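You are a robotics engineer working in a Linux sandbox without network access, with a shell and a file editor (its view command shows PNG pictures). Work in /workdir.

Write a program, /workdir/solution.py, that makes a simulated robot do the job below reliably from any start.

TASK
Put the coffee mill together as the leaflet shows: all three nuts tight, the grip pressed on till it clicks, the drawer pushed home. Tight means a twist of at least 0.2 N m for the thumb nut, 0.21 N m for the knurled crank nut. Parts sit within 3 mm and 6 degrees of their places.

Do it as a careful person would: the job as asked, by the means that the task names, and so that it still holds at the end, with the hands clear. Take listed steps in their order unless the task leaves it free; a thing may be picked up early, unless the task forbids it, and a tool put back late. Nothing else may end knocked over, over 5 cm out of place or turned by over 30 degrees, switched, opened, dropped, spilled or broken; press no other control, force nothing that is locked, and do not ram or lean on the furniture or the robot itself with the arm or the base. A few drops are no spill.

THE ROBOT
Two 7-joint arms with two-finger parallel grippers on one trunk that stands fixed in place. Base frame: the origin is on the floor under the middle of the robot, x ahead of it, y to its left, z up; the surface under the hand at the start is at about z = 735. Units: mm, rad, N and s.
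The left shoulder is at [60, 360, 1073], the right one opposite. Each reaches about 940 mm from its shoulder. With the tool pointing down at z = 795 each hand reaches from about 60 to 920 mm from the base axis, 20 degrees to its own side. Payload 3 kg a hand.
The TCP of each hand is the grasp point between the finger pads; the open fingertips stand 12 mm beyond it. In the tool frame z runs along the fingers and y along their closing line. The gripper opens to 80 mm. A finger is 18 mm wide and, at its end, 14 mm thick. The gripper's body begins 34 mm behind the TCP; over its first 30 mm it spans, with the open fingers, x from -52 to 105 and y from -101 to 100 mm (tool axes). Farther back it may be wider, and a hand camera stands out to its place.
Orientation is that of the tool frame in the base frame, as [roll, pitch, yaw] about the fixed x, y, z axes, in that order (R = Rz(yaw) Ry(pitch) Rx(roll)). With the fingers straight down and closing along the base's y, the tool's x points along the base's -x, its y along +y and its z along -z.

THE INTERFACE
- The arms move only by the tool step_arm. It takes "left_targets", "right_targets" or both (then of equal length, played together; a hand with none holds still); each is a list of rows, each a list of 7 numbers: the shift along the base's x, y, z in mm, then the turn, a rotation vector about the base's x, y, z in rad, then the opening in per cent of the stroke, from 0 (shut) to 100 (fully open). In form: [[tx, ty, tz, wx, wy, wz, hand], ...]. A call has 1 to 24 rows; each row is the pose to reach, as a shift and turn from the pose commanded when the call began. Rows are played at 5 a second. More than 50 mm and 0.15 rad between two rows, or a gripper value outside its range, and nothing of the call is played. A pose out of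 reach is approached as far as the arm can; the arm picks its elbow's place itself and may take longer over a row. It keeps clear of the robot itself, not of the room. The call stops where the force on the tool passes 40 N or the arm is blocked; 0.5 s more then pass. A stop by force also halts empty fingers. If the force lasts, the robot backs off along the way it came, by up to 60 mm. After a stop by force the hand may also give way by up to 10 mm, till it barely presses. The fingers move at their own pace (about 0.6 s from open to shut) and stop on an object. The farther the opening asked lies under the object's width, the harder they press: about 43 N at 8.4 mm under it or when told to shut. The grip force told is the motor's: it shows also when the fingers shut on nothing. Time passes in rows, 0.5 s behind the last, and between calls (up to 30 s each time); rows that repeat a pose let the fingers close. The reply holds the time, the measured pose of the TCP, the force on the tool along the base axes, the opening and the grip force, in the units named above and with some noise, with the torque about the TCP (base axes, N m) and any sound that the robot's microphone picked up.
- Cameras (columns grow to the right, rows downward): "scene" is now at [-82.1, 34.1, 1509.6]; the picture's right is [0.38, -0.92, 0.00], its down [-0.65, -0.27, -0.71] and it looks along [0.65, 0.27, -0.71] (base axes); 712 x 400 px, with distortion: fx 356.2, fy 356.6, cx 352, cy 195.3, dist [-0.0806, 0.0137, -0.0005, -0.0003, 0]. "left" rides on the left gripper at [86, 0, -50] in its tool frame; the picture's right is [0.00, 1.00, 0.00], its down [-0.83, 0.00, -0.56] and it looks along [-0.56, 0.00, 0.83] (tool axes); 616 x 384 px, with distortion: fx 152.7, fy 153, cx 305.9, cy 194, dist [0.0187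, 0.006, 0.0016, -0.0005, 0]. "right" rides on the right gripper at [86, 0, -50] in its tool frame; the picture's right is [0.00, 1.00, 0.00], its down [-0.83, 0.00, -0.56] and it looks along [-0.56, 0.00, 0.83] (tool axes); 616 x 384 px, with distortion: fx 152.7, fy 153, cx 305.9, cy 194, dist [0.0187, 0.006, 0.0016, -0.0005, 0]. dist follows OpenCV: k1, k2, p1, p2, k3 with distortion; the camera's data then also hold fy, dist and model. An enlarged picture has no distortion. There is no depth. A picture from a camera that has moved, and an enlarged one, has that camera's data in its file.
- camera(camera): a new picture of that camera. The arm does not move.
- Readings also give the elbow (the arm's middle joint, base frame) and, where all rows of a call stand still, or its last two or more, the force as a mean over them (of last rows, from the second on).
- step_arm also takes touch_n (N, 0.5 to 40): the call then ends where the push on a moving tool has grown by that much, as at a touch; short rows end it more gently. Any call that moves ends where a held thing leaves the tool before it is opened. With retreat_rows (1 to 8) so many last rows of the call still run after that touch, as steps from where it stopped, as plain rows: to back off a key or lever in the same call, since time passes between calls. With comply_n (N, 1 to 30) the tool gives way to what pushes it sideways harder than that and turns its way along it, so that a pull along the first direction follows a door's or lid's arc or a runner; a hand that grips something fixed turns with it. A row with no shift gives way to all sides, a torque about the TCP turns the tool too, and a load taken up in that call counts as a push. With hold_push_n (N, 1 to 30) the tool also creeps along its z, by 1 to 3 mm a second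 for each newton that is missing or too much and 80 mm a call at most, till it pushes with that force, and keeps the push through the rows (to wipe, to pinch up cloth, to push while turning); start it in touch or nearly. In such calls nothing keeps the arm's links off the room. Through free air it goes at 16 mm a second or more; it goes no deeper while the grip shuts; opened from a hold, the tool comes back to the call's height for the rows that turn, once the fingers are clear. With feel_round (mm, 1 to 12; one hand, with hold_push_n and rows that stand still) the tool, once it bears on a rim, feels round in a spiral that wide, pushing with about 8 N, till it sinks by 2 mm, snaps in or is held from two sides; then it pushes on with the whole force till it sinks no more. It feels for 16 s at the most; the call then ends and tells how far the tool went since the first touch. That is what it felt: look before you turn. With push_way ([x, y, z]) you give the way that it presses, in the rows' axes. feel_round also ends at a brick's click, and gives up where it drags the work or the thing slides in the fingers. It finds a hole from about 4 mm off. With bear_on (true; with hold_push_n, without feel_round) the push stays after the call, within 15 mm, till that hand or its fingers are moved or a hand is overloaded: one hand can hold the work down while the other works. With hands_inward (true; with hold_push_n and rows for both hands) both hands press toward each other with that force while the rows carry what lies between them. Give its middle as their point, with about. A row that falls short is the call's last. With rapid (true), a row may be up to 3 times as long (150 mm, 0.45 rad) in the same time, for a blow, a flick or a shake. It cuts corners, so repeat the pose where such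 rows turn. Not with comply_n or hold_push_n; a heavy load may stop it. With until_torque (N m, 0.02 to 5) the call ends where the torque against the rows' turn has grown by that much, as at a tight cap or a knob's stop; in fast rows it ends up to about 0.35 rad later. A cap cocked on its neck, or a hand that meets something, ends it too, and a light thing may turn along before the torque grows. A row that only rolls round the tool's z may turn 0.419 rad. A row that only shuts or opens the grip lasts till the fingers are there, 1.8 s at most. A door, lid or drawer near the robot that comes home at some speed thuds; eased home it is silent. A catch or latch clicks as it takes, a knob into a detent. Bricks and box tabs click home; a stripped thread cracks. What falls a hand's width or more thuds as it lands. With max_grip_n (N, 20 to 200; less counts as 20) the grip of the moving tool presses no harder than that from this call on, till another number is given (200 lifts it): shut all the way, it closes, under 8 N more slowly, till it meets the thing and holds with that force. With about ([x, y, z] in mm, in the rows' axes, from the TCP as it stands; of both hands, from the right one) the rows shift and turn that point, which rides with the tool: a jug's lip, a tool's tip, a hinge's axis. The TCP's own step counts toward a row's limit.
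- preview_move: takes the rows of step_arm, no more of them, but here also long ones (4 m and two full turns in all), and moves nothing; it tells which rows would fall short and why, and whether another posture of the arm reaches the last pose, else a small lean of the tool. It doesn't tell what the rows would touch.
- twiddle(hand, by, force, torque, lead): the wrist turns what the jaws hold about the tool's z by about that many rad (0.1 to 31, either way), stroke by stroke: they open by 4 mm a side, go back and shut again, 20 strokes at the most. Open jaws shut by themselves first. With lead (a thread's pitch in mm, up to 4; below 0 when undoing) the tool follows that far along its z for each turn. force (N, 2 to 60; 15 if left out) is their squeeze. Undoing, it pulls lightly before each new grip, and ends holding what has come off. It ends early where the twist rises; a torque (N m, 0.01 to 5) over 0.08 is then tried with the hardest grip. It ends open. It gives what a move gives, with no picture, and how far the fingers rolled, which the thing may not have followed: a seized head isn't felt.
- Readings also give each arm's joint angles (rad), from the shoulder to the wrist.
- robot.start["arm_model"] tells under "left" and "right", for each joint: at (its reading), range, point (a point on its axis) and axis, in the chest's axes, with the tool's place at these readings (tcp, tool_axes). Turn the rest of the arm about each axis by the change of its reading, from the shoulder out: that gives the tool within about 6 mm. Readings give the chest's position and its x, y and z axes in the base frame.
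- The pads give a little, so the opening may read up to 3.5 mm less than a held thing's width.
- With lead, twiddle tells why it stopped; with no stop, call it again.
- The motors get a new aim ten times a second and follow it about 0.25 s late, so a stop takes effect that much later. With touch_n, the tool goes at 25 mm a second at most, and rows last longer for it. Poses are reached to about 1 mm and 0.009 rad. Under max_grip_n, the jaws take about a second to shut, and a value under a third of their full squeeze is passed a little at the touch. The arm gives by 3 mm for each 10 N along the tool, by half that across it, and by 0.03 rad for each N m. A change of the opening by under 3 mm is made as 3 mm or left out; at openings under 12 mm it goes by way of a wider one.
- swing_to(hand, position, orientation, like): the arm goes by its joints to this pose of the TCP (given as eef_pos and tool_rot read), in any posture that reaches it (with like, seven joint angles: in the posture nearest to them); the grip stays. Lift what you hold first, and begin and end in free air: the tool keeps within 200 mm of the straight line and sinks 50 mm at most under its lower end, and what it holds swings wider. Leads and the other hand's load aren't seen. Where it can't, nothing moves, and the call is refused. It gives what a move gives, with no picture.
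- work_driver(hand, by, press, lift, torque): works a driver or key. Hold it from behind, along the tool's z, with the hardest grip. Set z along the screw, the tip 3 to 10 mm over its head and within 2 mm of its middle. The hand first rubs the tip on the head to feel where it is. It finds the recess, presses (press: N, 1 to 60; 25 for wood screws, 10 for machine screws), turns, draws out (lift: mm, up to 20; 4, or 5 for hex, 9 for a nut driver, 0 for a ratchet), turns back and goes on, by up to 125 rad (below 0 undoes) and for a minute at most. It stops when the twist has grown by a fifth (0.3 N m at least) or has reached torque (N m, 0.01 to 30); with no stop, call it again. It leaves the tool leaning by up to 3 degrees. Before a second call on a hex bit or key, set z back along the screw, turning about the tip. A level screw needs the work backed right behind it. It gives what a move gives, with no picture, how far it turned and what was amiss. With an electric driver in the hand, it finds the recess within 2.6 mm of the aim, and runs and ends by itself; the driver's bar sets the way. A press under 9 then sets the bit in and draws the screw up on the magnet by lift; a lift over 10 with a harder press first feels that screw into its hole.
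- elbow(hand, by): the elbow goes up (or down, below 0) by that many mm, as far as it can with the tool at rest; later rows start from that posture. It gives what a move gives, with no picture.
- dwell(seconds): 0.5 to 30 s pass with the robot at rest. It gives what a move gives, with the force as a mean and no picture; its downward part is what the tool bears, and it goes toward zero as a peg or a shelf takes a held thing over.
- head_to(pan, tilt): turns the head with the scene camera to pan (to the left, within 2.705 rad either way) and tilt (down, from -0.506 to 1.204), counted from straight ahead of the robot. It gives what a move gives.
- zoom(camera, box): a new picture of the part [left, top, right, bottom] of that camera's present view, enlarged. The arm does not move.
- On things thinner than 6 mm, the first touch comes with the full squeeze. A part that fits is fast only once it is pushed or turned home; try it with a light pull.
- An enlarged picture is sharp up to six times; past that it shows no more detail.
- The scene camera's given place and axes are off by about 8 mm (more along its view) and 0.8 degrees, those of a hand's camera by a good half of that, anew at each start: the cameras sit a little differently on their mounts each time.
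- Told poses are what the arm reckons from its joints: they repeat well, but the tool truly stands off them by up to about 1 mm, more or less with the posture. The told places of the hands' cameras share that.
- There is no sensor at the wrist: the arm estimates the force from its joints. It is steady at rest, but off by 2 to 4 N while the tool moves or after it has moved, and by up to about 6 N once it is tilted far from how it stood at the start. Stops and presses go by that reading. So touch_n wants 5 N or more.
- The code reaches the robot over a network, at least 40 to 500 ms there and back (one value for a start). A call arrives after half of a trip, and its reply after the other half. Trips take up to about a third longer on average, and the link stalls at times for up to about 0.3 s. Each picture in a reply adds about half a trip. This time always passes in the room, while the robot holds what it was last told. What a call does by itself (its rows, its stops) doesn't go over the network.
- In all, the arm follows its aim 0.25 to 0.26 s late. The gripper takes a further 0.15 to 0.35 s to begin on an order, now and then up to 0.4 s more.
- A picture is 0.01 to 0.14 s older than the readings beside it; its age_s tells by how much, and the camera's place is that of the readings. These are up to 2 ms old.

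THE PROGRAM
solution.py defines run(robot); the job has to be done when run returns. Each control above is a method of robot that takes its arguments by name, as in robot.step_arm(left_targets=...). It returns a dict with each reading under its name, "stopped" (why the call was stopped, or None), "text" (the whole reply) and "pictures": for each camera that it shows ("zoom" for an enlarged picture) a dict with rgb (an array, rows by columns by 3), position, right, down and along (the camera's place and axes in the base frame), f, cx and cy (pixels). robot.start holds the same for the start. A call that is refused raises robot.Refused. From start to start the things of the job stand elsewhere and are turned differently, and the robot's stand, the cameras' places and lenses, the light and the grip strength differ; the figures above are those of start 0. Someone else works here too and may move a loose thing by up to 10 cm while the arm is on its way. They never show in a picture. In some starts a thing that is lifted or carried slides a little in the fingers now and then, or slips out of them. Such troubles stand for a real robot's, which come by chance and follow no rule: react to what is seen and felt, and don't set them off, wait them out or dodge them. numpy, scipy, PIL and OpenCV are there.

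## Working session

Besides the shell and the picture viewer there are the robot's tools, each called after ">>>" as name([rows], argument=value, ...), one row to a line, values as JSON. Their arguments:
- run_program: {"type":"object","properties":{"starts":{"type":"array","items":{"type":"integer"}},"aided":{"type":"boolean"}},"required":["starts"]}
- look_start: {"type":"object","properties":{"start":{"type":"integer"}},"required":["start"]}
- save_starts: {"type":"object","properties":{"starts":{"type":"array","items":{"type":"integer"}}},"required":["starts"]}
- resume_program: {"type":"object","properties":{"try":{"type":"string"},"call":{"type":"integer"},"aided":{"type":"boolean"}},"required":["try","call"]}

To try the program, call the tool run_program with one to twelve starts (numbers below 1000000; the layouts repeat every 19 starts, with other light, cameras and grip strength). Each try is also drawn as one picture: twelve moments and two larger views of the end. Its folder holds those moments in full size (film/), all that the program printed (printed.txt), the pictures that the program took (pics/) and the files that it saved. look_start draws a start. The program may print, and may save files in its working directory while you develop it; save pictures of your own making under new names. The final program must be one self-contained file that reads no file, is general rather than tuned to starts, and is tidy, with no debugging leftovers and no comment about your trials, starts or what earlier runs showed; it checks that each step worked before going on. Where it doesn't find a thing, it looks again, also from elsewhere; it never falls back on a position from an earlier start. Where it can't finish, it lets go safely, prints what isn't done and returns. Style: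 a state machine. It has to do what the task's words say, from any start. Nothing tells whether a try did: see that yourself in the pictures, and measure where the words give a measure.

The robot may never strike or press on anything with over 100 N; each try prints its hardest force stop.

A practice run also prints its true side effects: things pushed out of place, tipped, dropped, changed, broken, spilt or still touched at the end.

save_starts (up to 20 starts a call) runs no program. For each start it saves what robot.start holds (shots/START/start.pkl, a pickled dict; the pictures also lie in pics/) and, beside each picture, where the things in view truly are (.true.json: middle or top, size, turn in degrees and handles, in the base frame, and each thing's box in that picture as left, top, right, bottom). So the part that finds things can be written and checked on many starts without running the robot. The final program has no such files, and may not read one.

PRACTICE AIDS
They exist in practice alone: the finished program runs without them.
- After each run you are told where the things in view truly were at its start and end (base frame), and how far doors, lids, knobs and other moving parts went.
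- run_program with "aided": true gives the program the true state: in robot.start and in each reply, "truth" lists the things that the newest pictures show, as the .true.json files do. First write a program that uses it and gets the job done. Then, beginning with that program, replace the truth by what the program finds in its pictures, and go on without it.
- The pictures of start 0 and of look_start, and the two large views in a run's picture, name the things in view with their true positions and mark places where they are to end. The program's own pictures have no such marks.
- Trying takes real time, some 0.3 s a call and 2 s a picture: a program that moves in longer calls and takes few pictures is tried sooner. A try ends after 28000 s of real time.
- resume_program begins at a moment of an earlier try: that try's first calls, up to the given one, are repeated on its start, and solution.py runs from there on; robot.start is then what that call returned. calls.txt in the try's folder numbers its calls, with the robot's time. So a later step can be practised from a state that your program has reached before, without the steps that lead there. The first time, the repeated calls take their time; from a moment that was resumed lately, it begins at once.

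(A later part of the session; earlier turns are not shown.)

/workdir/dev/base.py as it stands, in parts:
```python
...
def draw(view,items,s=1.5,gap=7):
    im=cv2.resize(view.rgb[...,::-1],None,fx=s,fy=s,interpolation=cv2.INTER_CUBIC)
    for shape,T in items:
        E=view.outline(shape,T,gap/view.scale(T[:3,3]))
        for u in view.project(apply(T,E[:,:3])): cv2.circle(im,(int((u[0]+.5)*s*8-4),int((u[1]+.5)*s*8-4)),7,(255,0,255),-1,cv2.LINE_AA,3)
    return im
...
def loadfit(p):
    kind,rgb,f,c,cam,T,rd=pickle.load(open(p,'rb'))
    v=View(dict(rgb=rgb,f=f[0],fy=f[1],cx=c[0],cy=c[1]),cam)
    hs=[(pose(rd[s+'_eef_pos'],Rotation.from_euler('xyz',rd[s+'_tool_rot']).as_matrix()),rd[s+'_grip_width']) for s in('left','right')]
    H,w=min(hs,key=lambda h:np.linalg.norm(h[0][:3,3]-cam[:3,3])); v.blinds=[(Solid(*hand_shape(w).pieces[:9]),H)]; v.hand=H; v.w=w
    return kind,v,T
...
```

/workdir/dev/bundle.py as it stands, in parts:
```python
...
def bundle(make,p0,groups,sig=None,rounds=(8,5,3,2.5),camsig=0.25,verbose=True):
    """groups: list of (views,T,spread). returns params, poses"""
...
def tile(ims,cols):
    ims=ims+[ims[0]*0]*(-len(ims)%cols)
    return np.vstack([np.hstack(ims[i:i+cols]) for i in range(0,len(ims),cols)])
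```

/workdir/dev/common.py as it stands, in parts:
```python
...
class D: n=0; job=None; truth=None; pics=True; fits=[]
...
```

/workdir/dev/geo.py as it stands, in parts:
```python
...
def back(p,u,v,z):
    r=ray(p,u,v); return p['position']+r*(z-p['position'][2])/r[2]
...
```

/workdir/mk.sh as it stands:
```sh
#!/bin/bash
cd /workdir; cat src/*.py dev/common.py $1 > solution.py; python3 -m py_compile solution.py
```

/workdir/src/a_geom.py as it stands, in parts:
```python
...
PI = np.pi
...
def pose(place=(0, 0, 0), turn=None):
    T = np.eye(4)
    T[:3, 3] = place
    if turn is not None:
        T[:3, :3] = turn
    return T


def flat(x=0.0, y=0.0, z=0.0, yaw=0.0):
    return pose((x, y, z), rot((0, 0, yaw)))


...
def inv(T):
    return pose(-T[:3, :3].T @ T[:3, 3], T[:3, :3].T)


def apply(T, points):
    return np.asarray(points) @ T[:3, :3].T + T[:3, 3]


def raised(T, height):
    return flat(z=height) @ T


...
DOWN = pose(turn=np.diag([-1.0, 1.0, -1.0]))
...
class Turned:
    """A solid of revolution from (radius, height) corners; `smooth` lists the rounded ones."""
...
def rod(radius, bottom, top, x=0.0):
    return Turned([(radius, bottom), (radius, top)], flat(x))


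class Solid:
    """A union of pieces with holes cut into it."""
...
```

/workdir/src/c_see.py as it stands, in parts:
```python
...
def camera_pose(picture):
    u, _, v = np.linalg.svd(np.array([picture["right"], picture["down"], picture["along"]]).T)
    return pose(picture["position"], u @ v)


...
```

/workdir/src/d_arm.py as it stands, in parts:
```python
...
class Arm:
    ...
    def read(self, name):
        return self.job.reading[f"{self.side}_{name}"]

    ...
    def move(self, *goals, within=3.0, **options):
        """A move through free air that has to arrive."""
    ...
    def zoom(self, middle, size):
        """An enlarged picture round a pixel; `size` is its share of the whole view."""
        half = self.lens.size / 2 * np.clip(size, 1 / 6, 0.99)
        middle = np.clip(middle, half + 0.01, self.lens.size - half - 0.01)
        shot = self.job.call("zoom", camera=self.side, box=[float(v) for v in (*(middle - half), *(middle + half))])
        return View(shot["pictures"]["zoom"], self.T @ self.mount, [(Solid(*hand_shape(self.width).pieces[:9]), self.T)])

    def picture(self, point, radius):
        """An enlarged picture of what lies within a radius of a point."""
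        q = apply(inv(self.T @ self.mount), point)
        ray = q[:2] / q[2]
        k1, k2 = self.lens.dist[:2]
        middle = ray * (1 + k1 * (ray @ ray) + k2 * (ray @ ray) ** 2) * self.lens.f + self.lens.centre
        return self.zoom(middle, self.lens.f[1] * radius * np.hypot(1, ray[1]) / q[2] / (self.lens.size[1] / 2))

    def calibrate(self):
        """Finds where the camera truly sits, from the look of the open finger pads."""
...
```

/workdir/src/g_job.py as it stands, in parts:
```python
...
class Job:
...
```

View /tmp/m.png

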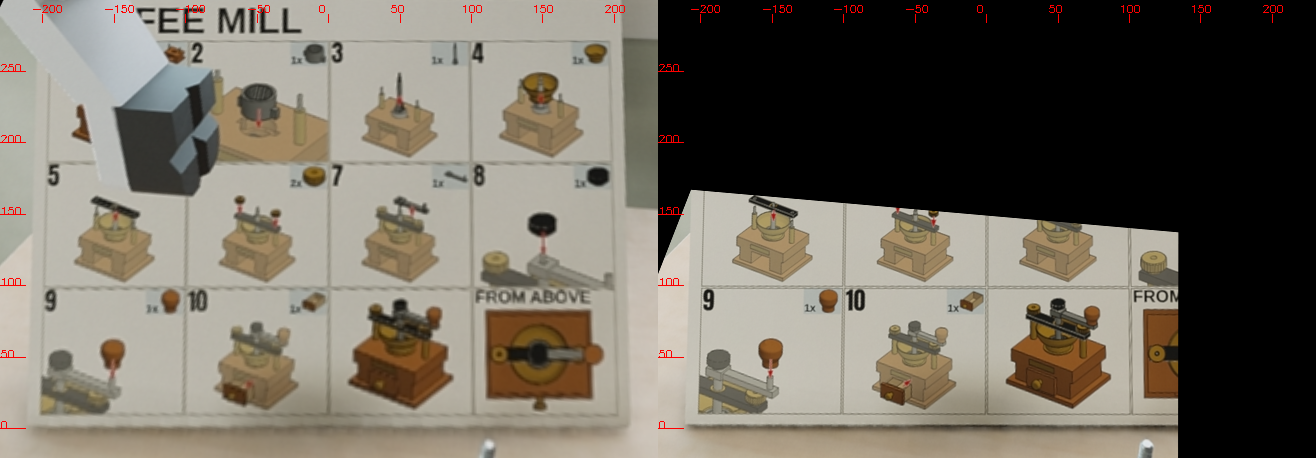

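```bash
cd /workdir && cat > /tmp/t.py <<'E'
exec(open('/workdir/dev/bundle.py').read())
def make(p): return Solid(Turned([(7,0),(7,p['z0']),(p['r'],p['z0']),(p['r'],15-p['c']),(p['r2'],15)]),holes=[rod(p['h'],0,15)])
gs=[]
for n in(127,129,132,139,143,149):
    k,v,T=loadfit(f'runs/017_start2/f{n}_thumb.pkl')
    if n==139: T=v.hand@inv(pose((0,0.3,16))@flat(yaw=PI/2)@DOWN)
    gs.append(([v],T,(1,1,.3 if n<135 else 2,.005,.005,.01)))
p,Ts=bundle(make,dict(z0=4.5,r=13.2,c=1,r2=12.3,h=3.35),gs)
cv2.imwrite('/tmp/m.png',tile([draw(g[0][0],[(make(p),T)],.75) for g,T in zip(gs,Ts)],3))
E
python3 /tmp/t.py
cat > dev/s1.py <<'E'
def run(robot):
    j=Job(robot); D.job=j; j.table=735
    cam=camera_pose(robot.start['pictures']['scene'])
    mid=cam[:3,3]+cam[:3,2]*(j.table-cam[2,3])/cam[2,2]
    main,other=j.arms if mid[1]>0 else j.arms[::-1]
    views=[];back=[];cal=[]
    def shoot(a,y,c):
        a.move(raised(a.T,max(0,1085-a.T[2,3])),flat(480,y,1085)@DOWN,rest=1)
        if c:
            for side in(-1,1):
                v=a.picture(apply(a.T,(0,side*45,0)),19); cal.append((v.rgb,v.f,v.centre,a.mount,a.T,a.width))
            print('cal %.2f'%a.calibrate(),end=' ')
        for dv in(-87,0):
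            for du in(-82,82):
                v=a.zoom(a.lens.centre+(du,dv),.29); views.append((v.rgb,v.f,v.centre,v.T,a.T,a.width))
        v=a.zoom(a.lens.centre+(0,50),.55); back.append((v.rgb,v.f,v.centre,v.T,a.T,a.width))
    shoot(other,mid[1]-main.sign*310,1)
    other.move(flat(400,other.sign*400,1100)@DOWN)
    shoot(main,mid[1]+main.sign*390,1); shoot(main,mid[1]+main.sign*40,0)
    pickle.dump((mid,views,back,cal),open('survey.pkl','wb'))
E
./mk.sh dev/s1.py
```

```text
z0=4.95(0.05) r=13.27(0.03) c=1.01(0.03) r2=12.31(0.03) h=3.29(0.02) 
shares [0.83 0.78 0.8  0.79 0.73 0.76]
```

View /tmp/m.png

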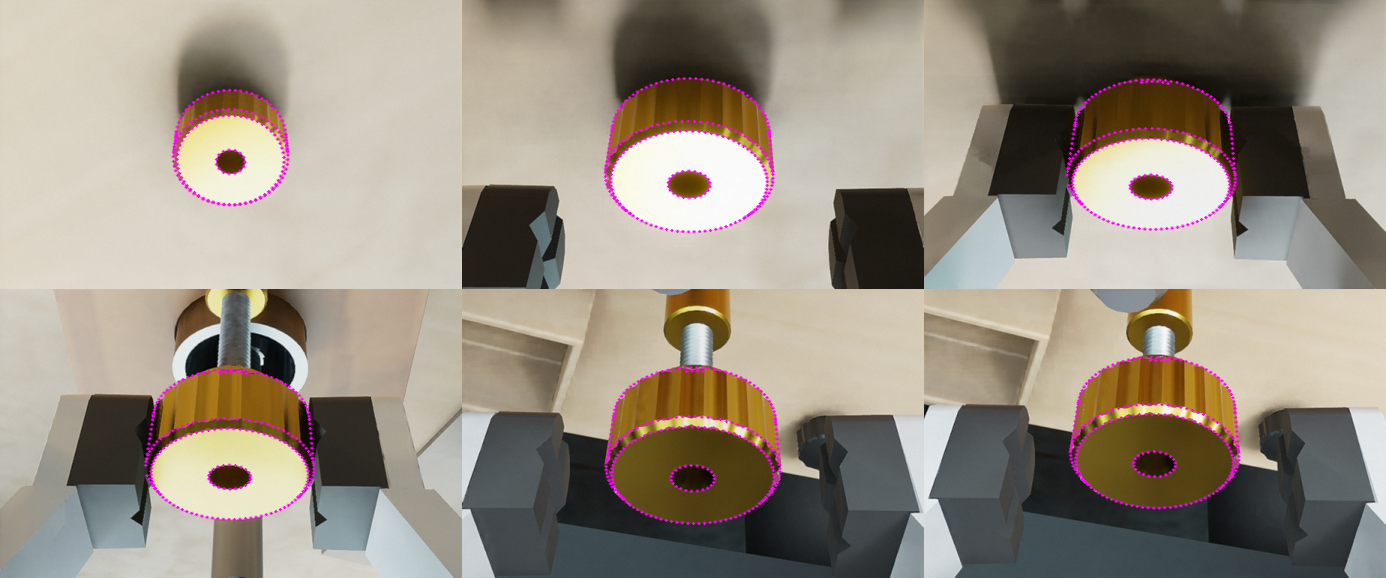

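>>> run_program(starts=[0,1,2,3,4,5,6,7,8,9,10,11])

```text
start 0: the program ran to its end; ended at 12 s after 27 calls; force stops 0; side effects: none; picture: runs/019_start0/film.png
truly, at the start (base frame, mm): coffee mill case middle [547.0, 468.0, 808.0], turned 179.0 degrees; ring burr middle [541.0, 595.0, 748.0], turned 174.0 degrees; burr spindle middle [636.0, 631.0, 804.0], turned -102.0 degrees; brass mill hopper middle [619.0, 771.0, 757.0], turned 122.0 degrees; bearing bridge middle [416.0, 692.0, 740.0], turned -78.0 degrees; mill crank middle [684.0, 20.0, 748.0], turned -81.0 degrees; wooden mill drawer middle [700.0, 383.0, 754.0], turned -179.0 degrees; thumb nut middle [536.0, 314.0, 742.0], turned 99.0 degrees; thumb nut middle [506.0, 114.0, 742.0], turned -45.0 degrees; knurled crank nut middle [610.0, 280.0, 745.0], turned -130.0 degrees; crank grip middle [571.0, 121.0, 752.0], turned 9.0 degrees; spindle block middle [636.0, 631.0, 742.0], turned -102.0 degrees; table up button middle [345.0, 40.0, 692.0], slid to -0.0 (shut 0.0, open 2.0); table down button middle [345.0, -3.0, 692.0], slid to -0.0 (shut 0.0, open 2.0); sit-stand table top middle [696.0, 445.0, 688.0], slid to -0.0 (shut 0.0, open 400.0)
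truly, at the end (base frame, mm): coffee mill case middle [547.0, 468.0, 808.0], turned 179.0 degrees; ring burr middle [541.0, 595.0, 748.0], turned 174.0 degrees; burr spindle middle [636.0, 631.0, 804.0], turned -102.0 degrees; brass mill hopper middle [619.0, 771.0, 757.0], turned 122.0 degrees; bearing bridge middle [416.0, 692.0, 740.0], turned -78.0 degrees; mill crank middle [684.0, 20.0, 748.0], turned -81.0 degrees; wooden mill drawer middle [700.0, 383.0, 754.0], turned -179.0 degrees; thumb nut middle [536.0, 314.0, 742.0], turned 99.0 degrees; thumb nut middle [506.0, 114.0, 742.0], turned -45.0 degrees; knurled crank nut middle [610.0, 280.0, 745.0], turned -130.0 degrees; crank grip middle [571.0, 121.0, 752.0], turned 9.0 degrees
truly, parts that move: table up button slides from 0 (shut) to 2 (open) mm: -0 at the start, -0 to -0 on the way, -0 at the end; table down button slides from 0 (shut) to 2 (open) mm: -0 at the start, -0 to -0 on the way, -0 at the end; sit-stand table top slides from 0 (shut) to 400 (open) mm: -0 at the start, -0 to -0 on the way, -0 at the end
cal 0.93 cal 0.97

start 1: the program ran to its end; ended at 15 s after 27 calls; force stops 0; side effects: none; picture: runs/019_start1/film.png
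truly, at the start (base frame, mm): coffee mill case middle [788.0, 288.0, 808.0], turned -103.0 degrees; ring burr middle [669.0, 590.0, 748.0], turned -47.0 degrees; burr spindle middle [551.0, 479.0, 804.0], turned -87.0 degrees; brass mill hopper middle [588.0, 759.0, 757.0], turned -167.0 degrees; bearing bridge middle [473.0, 698.0, 740.0], turned 64.0 degrees; mill crank middle [544.0, 190.0, 748.0], turned 0.0 degrees; wooden mill drawer middle [561.0, 332.0, 754.0], turned -71.0 degrees; thumb nut middle [460.0, 69.0, 742.0], turned -16.0 degrees; thumb nut middle [469.0, -88.0, 742.0], turned 136.0 degrees; knurled crank nut middle [652.0, 36.0, 745.0], turned 165.0 degrees; crank grip middle [594.0, -65.0, 752.0], turned -109.0 degrees; table up button middle [395.0, -60.0, 692.0], slid to -0.0 (shut 0.0, open 2.0); table down button middle [395.0, -103.0, 692.0], slid to -0.0 (shut 0.0, open 2.0)
truly, at the end (base frame, mm): coffee mill case middle [788.0, 288.0, 808.0], turned -103.0 degrees; ring burr middle [669.0, 590.0, 748.0], turned -47.0 degrees; burr spindle middle [551.0, 479.0, 804.0], turned -87.0 degrees; brass mill hopper middle [588.0, 759.0, 757.0], turned -167.0 degrees; bearing bridge middle [473.0, 698.0, 740.0], turned 64.0 degrees; mill crank middle [544.0, 190.0, 748.0], turned 0.0 degrees; wooden mill drawer middle [561.0, 332.0, 754.0], turned -71.0 degrees; thumb nut middle [460.0, 69.0, 742.0], turned -16.0 degrees; thumb nut middle [469.0, -88.0, 742.0], turned 136.0 degrees; knurled crank nut middle [652.0, 36.0, 745.0], turned 165.0 degrees; crank grip middle [594.0, -65.0, 752.0], turned -109.0 degrees; spindle block middle [551.0, 479.0, 742.0], turned -87.0 degrees
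truly, parts that move: table up button slides from 0 (shut) to 2 (open) mm: -0 at the start, -0 to -0 on the way, -0 at the end; table down button slides from 0 (shut) to 2 (open) mm: -0 at the start, -0 to -0 on the way, -0 at the end
cal 0.91 cal 0.99

start 2: the program ran to its end; ended at 12 s after 27 calls; force stops 0; side effects: none; picture: runs/019_start2/film.png
truly, at the start (base frame, mm): coffee mill case middle [626.0, 311.0, 808.0], turned -163.0 degrees; ring burr middle [459.0, 700.0, 748.0], turned 71.0 degrees; burr spindle middle [654.0, 555.0, 804.0], turned -89.0 degrees; brass mill hopper middle [611.0, 743.0, 757.0], turned 163.0 degrees; bearing bridge middle [479.0, 548.0, 740.0], turned 78.0 degrees; mill crank middle [637.0, -55.0, 748.0], turned -12.0 degrees; wooden mill drawer middle [436.0, 376.0, 754.0], turned 177.0 degrees; thumb nut middle [584.0, 64.0, 742.0], turned 51.0 degrees; thumb nut middle [718.0, 156.0, 742.0], turned -121.0 degrees; knurled crank nut middle [396.0, 183.0, 745.0], turned 21.0 degrees; crank grip middle [458.0, 85.0, 752.0], turned -107.0 degrees; table up button middle [345.0, -10.0, 692.0], slid to -0.0 (shut 0.0, open 2.0); table down button middle [345.0, -53.0, 692.0], slid to -0.0 (shut 0.0, open 2.0); spindle block middle [654.0, 555.0, 742.0], turned -89.0 degrees
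truly, at the end (base frame, mm): coffee mill case middle [626.0, 311.0, 808.0], turned -163.0 degrees; ring burr middle [459.0, 700.0, 748.0], turned 71.0 degrees; burr spindle middle [654.0, 555.0, 804.0], turned -89.0 degrees; brass mill hopper middle [611.0, 743.0, 757.0], turned 163.0 degrees; bearing bridge middle [479.0, 548.0, 740.0], turned 78.0 degrees; mill crank middle [637.0, -55.0, 748.0], turned -12.0 degrees; wooden mill drawer middle [436.0, 376.0, 754.0], turned 177.0 degrees; thumb nut middle [584.0, 64.0, 742.0], turned 51.0 degrees; thumb nut middle [718.0, 156.0, 742.0], turned -121.0 degrees; knurled crank nut middle [396.0, 183.0, 745.0], turned 21.0 degrees; crank grip middle [458.0, 85.0, 752.0], turned -107.0 degrees
truly, parts that move: table up button slides from 0 (shut) to 2 (open) mm: -0 at the start, -0 to -0 on the way, -0 at the end; table down button slides from 0 (shut) to 2 (open) mm: -0 at the start, -0 to -0 on the way, -0 at the end
cal 0.40 cal 0.96

start 3: the program ran to its end; ended at 11 s after 27 calls; force stops 0; side effects: none; picture: runs/019_start3/film.png
truly, at the start (base frame, mm): coffee mill case middle [768.0, 334.0, 808.0], turned -124.0 degrees; ring burr middle [488.0, 385.0, 748.0], turned -129.0 degrees; burr spindle middle [577.0, 527.0, 804.0], turned -79.0 degrees; brass mill hopper middle [558.0, 753.0, 757.0], turned -146.0 degrees; bearing bridge middle [690.0, 681.0, 740.0], turned -56.0 degrees; mill crank middle [580.0, 101.0, 748.0], turned -61.0 degrees; wooden mill drawer middle [720.0, 148.0, 754.0], turned 125.0 degrees; thumb nut middle [546.0, 261.0, 742.0], turned 162.0 degrees; thumb nut middle [751.0, -8.0, 742.0], turned -94.0 degrees; knurled crank nut middle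 [493.0, 245.0, 745.0], turned 175.0 degrees; crank grip middle [463.0, 44.0, 752.0], turned -156.0 degrees; spindle block middle [577.0, 527.0, 742.0], turned -79.0 degrees; table up button middle [345.0, -10.0, 692.0], slid to -0.0 (shut 0.0, open 2.0); table down button middle [345.0, -53.0, 692.0], slid to -0.0 (shut 0.0, open 2.0)
truly, at the end (base frame, mm): coffee mill case middle [768.0, 334.0, 808.0], turned -124.0 degrees; ring burr middle [488.0, 385.0, 748.0], turned -129.0 degrees; burr spindle middle [577.0, 527.0, 804.0], turned -79.0 degrees; brass mill hopper middle [558.0, 753.0, 757.0], turned -146.0 degrees; bearing bridge middle [690.0, 681.0, 740.0], turned -56.0 degrees; mill crank middle [580.0, 101.0, 748.0], turned -61.0 degrees; wooden mill drawer middle [720.0, 148.0, 754.0], turned 125.0 degrees; thumb nut middle [546.0, 261.0, 742.0], turned 162.0 degrees; thumb nut middle [751.0, -8.0, 742.0], turned -94.0 degrees; knurled crank nut middle [493.0, 245.0, 745.0], turned 175.0 degrees; crank grip middle [463.0, 44.0, 752.0], turned -156.0 degrees; spindle block middle [577.0, 527.0, 742.0], turned -79.0 degrees
truly, parts that move: table up button slides from 0 (shut) to 2 (open) mm: -0 at the start, -0 to -0 on the way, -0 at the end; table down button slides from 0 (shut) to 2 (open) mm: -0 at the start, -0 to -0 on the way, -0 at the end
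cal 0.98 cal 0.98

start 4: the program ran to its end; ended at 17 s after 27 calls; force stops 0; side effects: none; picture: runs/019_start4/film.png
truly, at the start (base frame, mm): coffee mill case middle [671.0, 388.0, 808.0], turned 26.0 degrees; ring burr middle [537.0, 253.0, 748.0], turned 6.0 degrees; burr spindle middle [631.0, 594.0, 804.0], turned -106.0 degrees; brass mill hopper middle [493.0, 560.0, 757.0], turned -102.0 degrees; bearing bridge middle [558.0, 744.0, 740.0], turned 34.0 degrees; mill crank middle [709.0, 45.0, 748.0], turned 163.0 degrees; wooden mill drawer middle [789.0, 208.0, 754.0], turned -87.0 degrees; thumb nut middle [495.0, 426.0, 742.0], turned 124.0 degrees; thumb nut middle [495.0, -91.0, 742.0], turned -87.0 degrees; knurled crank nut middle [550.0, 149.0, 745.0], turned -94.0 degrees; crank grip middle [451.0, 302.0, 752.0], turned -98.0 degrees; table up button middle [395.0, -60.0, 692.0], slid to -0.0 (shut 0.0, open 2.0); table down button middle [395.0, -103.0, 692.0], slid to -0.0 (shut 0.0, open 2.0)
truly, at the end (base frame, mm): coffee mill case middle [671.0, 388.0, 808.0], turned 26.0 degrees; ring burr middle [537.0, 253.0, 748.0], turned 6.0 degrees; burr spindle middle [631.0, 594.0, 804.0], turned -106.0 degrees; brass mill hopper middle [493.0, 560.0, 757.0], turned -102.0 degrees; bearing bridge middle [558.0, 744.0, 740.0], turned 34.0 degrees; mill crank middle [709.0, 45.0, 748.0], turned 163.0 degrees; wooden mill drawer middle [789.0, 208.0, 754.0], turned -87.0 degrees; thumb nut middle [495.0, 426.0, 742.0], turned 124.0 degrees; thumb nut middle [495.0, -91.0, 742.0], turned -87.0 degrees; knurled crank nut middle [550.0, 149.0, 745.0], turned -94.0 degrees; crank grip middle [451.0, 302.0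, 752.0], turned -98.0 degrees
truly, parts that move: table up button slides from 0 (shut) to 2 (open) mm: -0 at the start, -0 to -0 on the way, -0 at the end; table down button slides from 0 (shut) to 2 (open) mm: -0 at the start, -0 to -0 on the way, -0 at the end
cal 0.88 cal 0.96

start 5: the program ran to its end; ended at 13 s after 27 calls; force stops 0; side effects: none; picture: runs/019_start5/film.png
truly, at the start (base frame, mm): coffee mill case middle [685.0, 387.0, 808.0], turned -92.0 degrees; ring burr middle [726.0, 540.0, 748.0], turned -13.0 degrees; burr spindle middle [595.0, 522.0, 804.0], turned -93.0 degrees; brass mill hopper middle [469.0, 489.0, 757.0], turned -124.0 degrees; bearing bridge middle [602.0, 698.0, 740.0], turned 23.0 degrees; mill crank middle [643.0, 154.0, 748.0], turned -58.0 degrees; wooden mill drawer middle [487.0, 358.0, 754.0], turned 79.0 degrees; thumb nut middle [505.0, -12.0, 742.0], turned -130.0 degrees; thumb nut middle [544.0, 247.0, 742.0], turned -57.0 degrees; knurled crank nut middle [725.0, -81.0, 745.0], turned -129.0 degrees; crank grip middle [608.0, 12.0, 752.0], turned -84.0 degrees; spindle block middle [595.0, 522.0, 742.0], turned -93.0 degrees; table up button middle [395.0, -60.0, 692.0], slid to -0.0 (shut 0.0, open 2.0); table down button middle [395.0, -103.0, 692.0], slid to -0.0 (shut 0.0, open 2.0)
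truly, at the end (base frame, mm): coffee mill case middle [685.0, 387.0, 808.0], turned -92.0 degrees; ring burr middle [726.0, 540.0, 748.0], turned -13.0 degrees; burr spindle middle [595.0, 522.0, 804.0], turned -93.0 degrees; brass mill hopper middle [469.0, 489.0, 757.0], turned -124.0 degrees; bearing bridge middle [602.0, 698.0, 740.0], turned 23.0 degrees; mill crank middle [643.0, 154.0, 748.0], turned -58.0 degrees; wooden mill drawer middle [487.0, 358.0, 754.0], turned 79.0 degrees; thumb nut middle [505.0, -12.0, 742.0], turned -130.0 degrees; thumb nut middle [544.0, 247.0, 742.0], turned -57.0 degrees; knurled crank nut middle [725.0, -81.0, 745.0], turned -129.0 degrees; crank grip middle [608.0, 12.0, 752.0], turned -84.0 degrees; spindle block middle [595.0, 522.0, 742.0], turned -93.0 degrees
truly, parts that move: table up button slides from 0 (shut) to 2 (open) mm: -0 at the start, -0 to -0 on the way, -0 at the end; table down button slides from 0 (shut) to 2 (open) mm: -0 at the start, -0 to -0 on the way, -0 at the end
cal 0.89 cal 0.96

start 6: the program ran to its end; ended at 18 s after 27 calls; force stops 0; side effects: none; picture: runs/019_start6/film.png
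truly, at the start (base frame, mm): coffee mill case middle [614.0, 419.0, 808.0], turned -174.0 degrees; ring burr middle [608.0, 585.0, 748.0], turned -79.0 degrees; burr spindle middle [522.0, 588.0, 804.0], turned -93.0 degrees; brass mill hopper middle [410.0, 524.0, 757.0], turned -64.0 degrees; bearing bridge middle [629.0, 722.0, 740.0], turned 103.0 degrees; mill crank middle [446.0, 226.0, 748.0], turned -79.0 degrees; wooden mill drawer middle [667.0, 229.0, 754.0], turned -139.0 degrees; thumb nut middle [549.0, 273.0, 742.0], turned -19.0 degrees; thumb nut middle [464.0, 101.0, 742.0], turned 62.0 degrees; knurled crank nut middle [428.0, 423.0, 745.0], turned -33.0 degrees; crank grip middle [633.0, 51.0, 752.0], turned 125.0 degrees; spindle block middle [522.0, 588.0, 742.0], turned -93.0 degrees; table up button middle [345.0, -10.0, 692.0], slid to -0.0 (shut 0.0, open 2.0); table down button middle [345.0, -53.0, 692.0], slid to -0.0 (shut 0.0, open 2.0)
truly, at the end (base frame, mm): coffee mill case middle [614.0, 419.0, 808.0], turned -174.0 degrees; ring burr middle [608.0, 585.0, 748.0], turned -79.0 degrees; burr spindle middle [522.0, 588.0, 804.0], turned -93.0 degrees; brass mill hopper middle [410.0, 524.0, 757.0], turned -64.0 degrees; bearing bridge middle [629.0, 722.0, 740.0], turned 103.0 degrees; mill crank middle [446.0, 226.0, 748.0], turned -79.0 degrees; wooden mill drawer middle [667.0, 229.0, 754.0], turned -139.0 degrees; thumb nut middle [549.0, 273.0, 742.0], turned -19.0 degrees; thumb nut middle [464.0, 101.0, 742.0], turned 62.0 degrees; knurled crank nut middle [428.0, 423.0, 745.0], turned -33.0 degrees; crank grip middle [633.0, 51.0, 752.0], turned 125.0 degrees; spindle block middle [522.0, 588.0, 742.0], turned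 -93.0 degrees
truly, parts that move: table up button slides from 0 (shut) to 2 (open) mm: -0 at the start, -0 to -0 on the way, -0 at the end; table down button slides from 0 (shut) to 2 (open) mm: -0 at the start, -0 to -0 on the way, -0 at the end
cal 0.92 cal 0.93

start 7: the program ran to its end; ended at 16 s after 27 calls; force stops 0; side effects: none; picture: runs/019_start7/film.png
truly, at the start (base frame, mm): coffee mill case middle [626.0, 369.0, 808.0], turned 5.0 degrees; ring burr middle [582.0, 848.0, 748.0], turned -116.0 degrees; burr spindle middle [675.0, 582.0, 804.0], turned -123.0 degrees; brass mill hopper middle [539.0, 672.0, 757.0], turned 14.0 degrees; bearing bridge middle [430.0, 696.0, 740.0], turned 113.0 degrees; mill crank middle [443.0, 137.0, 748.0], turned 84.0 degrees; wooden mill drawer middle [794.0, 136.0, 754.0], turned -54.0 degrees; thumb nut middle [786.0, 331.0, 742.0], turned 143.0 degrees; thumb nut middle [510.0, 230.0, 742.0], turned -20.0 degrees; knurled crank nut middle [536.0, 104.0, 745.0], turned -125.0 degrees; crank grip middle [553.0, 45.0, 752.0], turned -4.0 degrees; table up button middle [345.0, -10.0, 692.0], slid to -0.0 (shut 0.0, open 2.0); table down button middle [345.0, -53.0, 692.0], slid to -0.0 (shut 0.0, open 2.0)
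truly, at the end (base frame, mm): coffee mill case middle [626.0, 369.0, 808.0], turned 5.0 degrees; ring burr middle [582.0, 848.0, 748.0], turned -116.0 degrees; burr spindle middle [675.0, 582.0, 804.0], turned -123.0 degrees; brass mill hopper middle [539.0, 672.0, 757.0], turned 14.0 degrees; bearing bridge middle [430.0, 696.0, 740.0], turned 113.0 degrees; mill crank middle [443.0, 137.0, 748.0], turned 84.0 degrees; wooden mill drawer middle [794.0, 136.0, 754.0], turned -54.0 degrees; thumb nut middle [786.0, 331.0, 742.0], turned 143.0 degrees; thumb nut middle [510.0, 230.0, 742.0], turned -20.0 degrees; knurled crank nut middle [536.0, 104.0, 745.0], turned -125.0 degrees; crank grip middle [553.0, 45.0, 752.0], turned -4.0 degrees; spindle block middle [675.0, 582.0, 742.0], turned -123.0 degrees
truly, parts that move: table up button slides from 0 (shut) to 2 (open) mm: -0 at the start, -0 to -0 on the way, -0 at the end; table down button slides from 0 (shut) to 2 (open) mm: -0 at the start, -0 to -0 on the way, -0 at the end
cal 0.98 cal 0.97

start 8: the program ran to its end; ended at 16 s after 27 calls; force stops 0; side effects: none; picture: runs/019_start8/film.png
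truly, at the start (base frame, mm): coffee mill case middle [483.0, 439.0, 808.0], turned 2.0 degrees; ring burr middle [442.0, 641.0, 748.0], turned 166.0 degrees; burr spindle middle [554.0, 575.0, 804.0], turned -64.0 degrees; brass mill hopper middle [699.0, 640.0, 757.0], turned -15.0 degrees; bearing bridge middle [461.0, 805.0, 740.0], turned -30.0 degrees; mill crank middle [456.0, 57.0, 748.0], turned 82.0 degrees; wooden mill drawer middle [709.0, 310.0, 754.0], turned 43.0 degrees; thumb nut middle [705.0, 477.0, 742.0], turned -146.0 degrees; thumb nut middle [520.0, 88.0, 742.0], turned -140.0 degrees; knurled crank nut middle [419.0, 186.0, 745.0], turned -142.0 degrees; crank grip middle [530.0, -54.0, 752.0], turned 2.0 degrees
truly, at the end (base frame, mm): coffee mill case middle [483.0, 439.0, 808.0], turned 2.0 degrees; ring burr middle [442.0, 641.0, 748.0], turned 166.0 degrees; burr spindle middle [554.0, 575.0, 804.0], turned -64.0 degrees; brass mill hopper middle [699.0, 640.0, 757.0], turned -15.0 degrees; bearing bridge middle [461.0, 805.0, 740.0], turned -30.0 degrees; mill crank middle [456.0, 57.0, 748.0], turned 82.0 degrees; wooden mill drawer middle [709.0, 310.0, 754.0], turned 43.0 degrees; thumb nut middle [705.0, 477.0, 742.0], turned -146.0 degrees; thumb nut middle [520.0, 88.0, 742.0], turned -140.0 degrees; knurled crank nut middle [419.0, 186.0, 745.0], turned -142.0 degrees; crank grip middle [530.0, -54.0, 752.0], turned 2.0 degrees; spindle block middle [554.0, 575.0, 742.0], turned -64.0 degrees
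truly, parts that move: table up button slides from 0 (shut) to 2 (open) mm: -0 at the start, -0 to -0 on the way, -0 at the end; table down button slides from 0 (shut) to 2 (open) mm: -0 at the start, -0 to -0 on the way, -0 at the end
cal 0.92 cal 0.98

start 9: the program ran to its end; ended at 13 s after 27 calls; force stops 0; side effects: none; picture: runs/019_start9/film.png
truly, at the start (base frame, mm): coffee mill case middle [587.0, 388.0, 808.0], turned 32.0 degrees; ring burr middle [575.0, 611.0, 748.0], turned -98.0 degrees; burr spindle middle [662.0, 551.0, 804.0], turned -98.0 degrees; brass mill hopper middle [761.0, 693.0, 757.0], turned 100.0 degrees; bearing bridge middle [506.0, 715.0, 740.0], turned 84.0 degrees; mill crank middle [497.0, 123.0, 748.0], turned -111.0 degrees; wooden mill drawer middle [689.0, 198.0, 754.0], turned -74.0 degrees; thumb nut middle [720.0, 84.0, 742.0], turned -4.0 degrees; thumb nut middle [850.0, 170.0, 742.0], turned -147.0 degrees; knurled crank nut middle [699.0, 1.0, 745.0], turned 120.0 degrees; crank grip middle [665.0, -105.0, 752.0], turned -107.0 degrees; spindle block middle [662.0, 551.0, 742.0], turned -98.0 degrees; table up button middle [395.0, -60.0, 692.0], slid to -0.0 (shut 0.0, open 2.0); table down button middle [395.0, -103.0, 692.0], slid to -0.0 (shut 0.0, open 2.0)
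truly, at the end (base frame, mm): coffee mill case middle [587.0, 388.0, 808.0], turned 32.0 degrees; ring burr middle [575.0, 611.0, 748.0], turned -98.0 degrees; burr spindle middle [662.0, 551.0, 804.0], turned -98.0 degrees; brass mill hopper middle [761.0, 693.0, 757.0], turned 100.0 degrees; bearing bridge middle [506.0, 715.0, 740.0], turned 84.0 degrees; mill crank middle [497.0, 123.0, 748.0], turned -111.0 degrees; wooden mill drawer middle [689.0, 198.0, 754.0], turned -74.0 degrees; thumb nut middle [720.0, 84.0, 742.0], turned -4.0 degrees; thumb nut middle [850.0, 170.0, 742.0], turned -147.0 degrees; knurled crank nut middle [699.0, 1.0, 745.0], turned 120.0 degrees; crank grip middle [665.0, -105.0, 752.0], turned -107.0 degrees; spindle block middle [662.0, 551.0, 742.0], turned -98.0 degrees
truly, parts that move: table up button slides from 0 (shut) to 2 (open) mm: -0 at the start, -0 to -0 on the way, -0 at the end; table down button slides from 0 (shut) to 2 (open) mm: -0 at the start, -0 to -0 on the way, -0 at the end
cal 0.94 cal 0.97

start 10: the program ran to its end; ended at 24 s after 27 calls; force stops 0; side effects: none; picture: runs/019_start10/film.png
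truly, at the start (base frame, mm): coffee mill case middle [698.0, 341.0, 808.0], turned -167.0 degrees; ring burr middle [555.0, 325.0, 748.0], turned 19.0 degrees; burr spindle middle [761.0, 544.0, 804.0], turned -115.0 degrees; brass mill hopper middle [691.0, 667.0, 757.0], turned 69.0 degrees; bearing bridge middle [544.0, 493.0, 740.0], turned 61.0 degrees; mill crank middle [576.0, -12.0, 748.0], turned -86.0 degrees; wooden mill drawer middle [734.0, 178.0, 754.0], turned 66.0 degrees; thumb nut middle [598.0, 153.0, 742.0], turned 16.0 degrees; thumb nut middle [802.0, 38.0, 742.0], turned -73.0 degrees; knurled crank nut middle [544.0, 75.0, 745.0], turned 7.0 degrees; crank grip middle [610.0, 222.0, 752.0], turned -43.0 degrees; table up button middle [445.0, -60.0, 692.0], slid to -0.0 (shut 0.0, open 2.0); table down button middle [445.0, -103.0, 692.0], slid to -0.0 (shut 0.0, open 2.0)
truly, at the end (base frame, mm): coffee mill case middle [698.0, 341.0, 808.0], turned -167.0 degrees; ring burr middle [555.0, 325.0, 748.0], turned 19.0 degrees; burr spindle middle [761.0, 544.0, 804.0], turned -115.0 degrees; brass mill hopper middle [691.0, 667.0, 757.0], turned 69.0 degrees; bearing bridge middle [544.0, 493.0, 740.0], turned 61.0 degrees; mill crank middle [576.0, -12.0, 748.0], turned -86.0 degrees; wooden mill drawer middle [734.0, 178.0, 754.0], turned 66.0 degrees; thumb nut middle [598.0, 153.0, 742.0], turned 16.0 degrees; thumb nut middle [802.0, 38.0, 742.0], turned -73.0 degrees; knurled crank nut middle [544.0, 75.0, 745.0], turned 7.0 degrees; crank grip middle [610.0, 222.0, 752.0], turned -43.0 degrees
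truly, parts that move: table up button slides from 0 (shut) to 2 (open) mm: -0 at the start, -0 to -0 on the way, -0 at the end; table down button slides from 0 (shut) to 2 (open) mm: -0 at the start, -0 to -0 on the way, -0 at the end
cal 0.90 cal 0.94

start 11: the program ran to its end; ended at 19 s after 27 calls; force stops 0; side effects: none; picture: runs/019_start11/film.png
truly, at the start (base frame, mm): coffee mill case middle [524.0, 401.0, 808.0], turned 176.0 degrees; ring burr middle [561.0, 647.0, 748.0], turned -58.0 degrees; burr spindle middle [581.0, 528.0, 804.0], turned -93.0 degrees; brass mill hopper middle [730.0, 454.0, 757.0], turned -11.0 degrees; bearing bridge middle [460.0, 674.0, 740.0], turned -83.0 degrees; mill crank middle [629.0, 287.0, 748.0], turned 3.0 degrees; wooden mill drawer middle [726.0, -96.0, 754.0], turned 35.0 degrees; thumb nut middle [638.0, 184.0, 742.0], turned -81.0 degrees; thumb nut middle [456.0, 142.0, 742.0], turned 102.0 degrees; knurled crank nut middle [693.0, 148.0, 745.0], turned -164.0 degrees; crank grip middle [696.0, 340.0, 752.0], turned 69.0 degrees; spindle block middle [581.0, 528.0, 742.0], turned -93.0 degrees; table up button middle [395.0, -60.0, 692.0], slid to -0.0 (shut 0.0, open 2.0); table down button middle [395.0, -103.0, 692.0], slid to -0.0 (shut 0.0, open 2.0)
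truly, at the end (base frame, mm): coffee mill case middle [524.0, 401.0, 808.0], turned 176.0 degrees; ring burr middle [561.0, 647.0, 748.0], turned -58.0 degrees; burr spindle middle [581.0, 528.0, 804.0], turned -93.0 degrees; brass mill hopper middle [730.0, 454.0, 757.0], turned -11.0 degrees; bearing bridge middle [460.0, 674.0, 740.0], turned -83.0 degrees; mill crank middle [629.0, 287.0, 748.0], turned 3.0 degrees; wooden mill drawer middle [726.0, -96.0, 754.0], turned 35.0 degrees; thumb nut middle [638.0, 184.0, 742.0], turned -81.0 degrees; thumb nut middle [456.0, 142.0, 742.0], turned 102.0 degrees; knurled crank nut middle [693.0, 148.0, 745.0], turned -164.0 degrees; crank grip middle [696.0, 340.0, 752.0], turned 69.0 degrees; spindle block middle [581.0, 528.0, 742.0], turned -93.0 degrees
truly, parts that move: table up button slides from 0 (shut) to 2 (open) mm: -0 at the start, -0 to -0 on the way, -0 at the end; table down button slides from 0 (shut) to 2 (open) mm: -0 at the start, -0 to -0 on the way, -0 at the end
cal 0.91 cal 0.95
```

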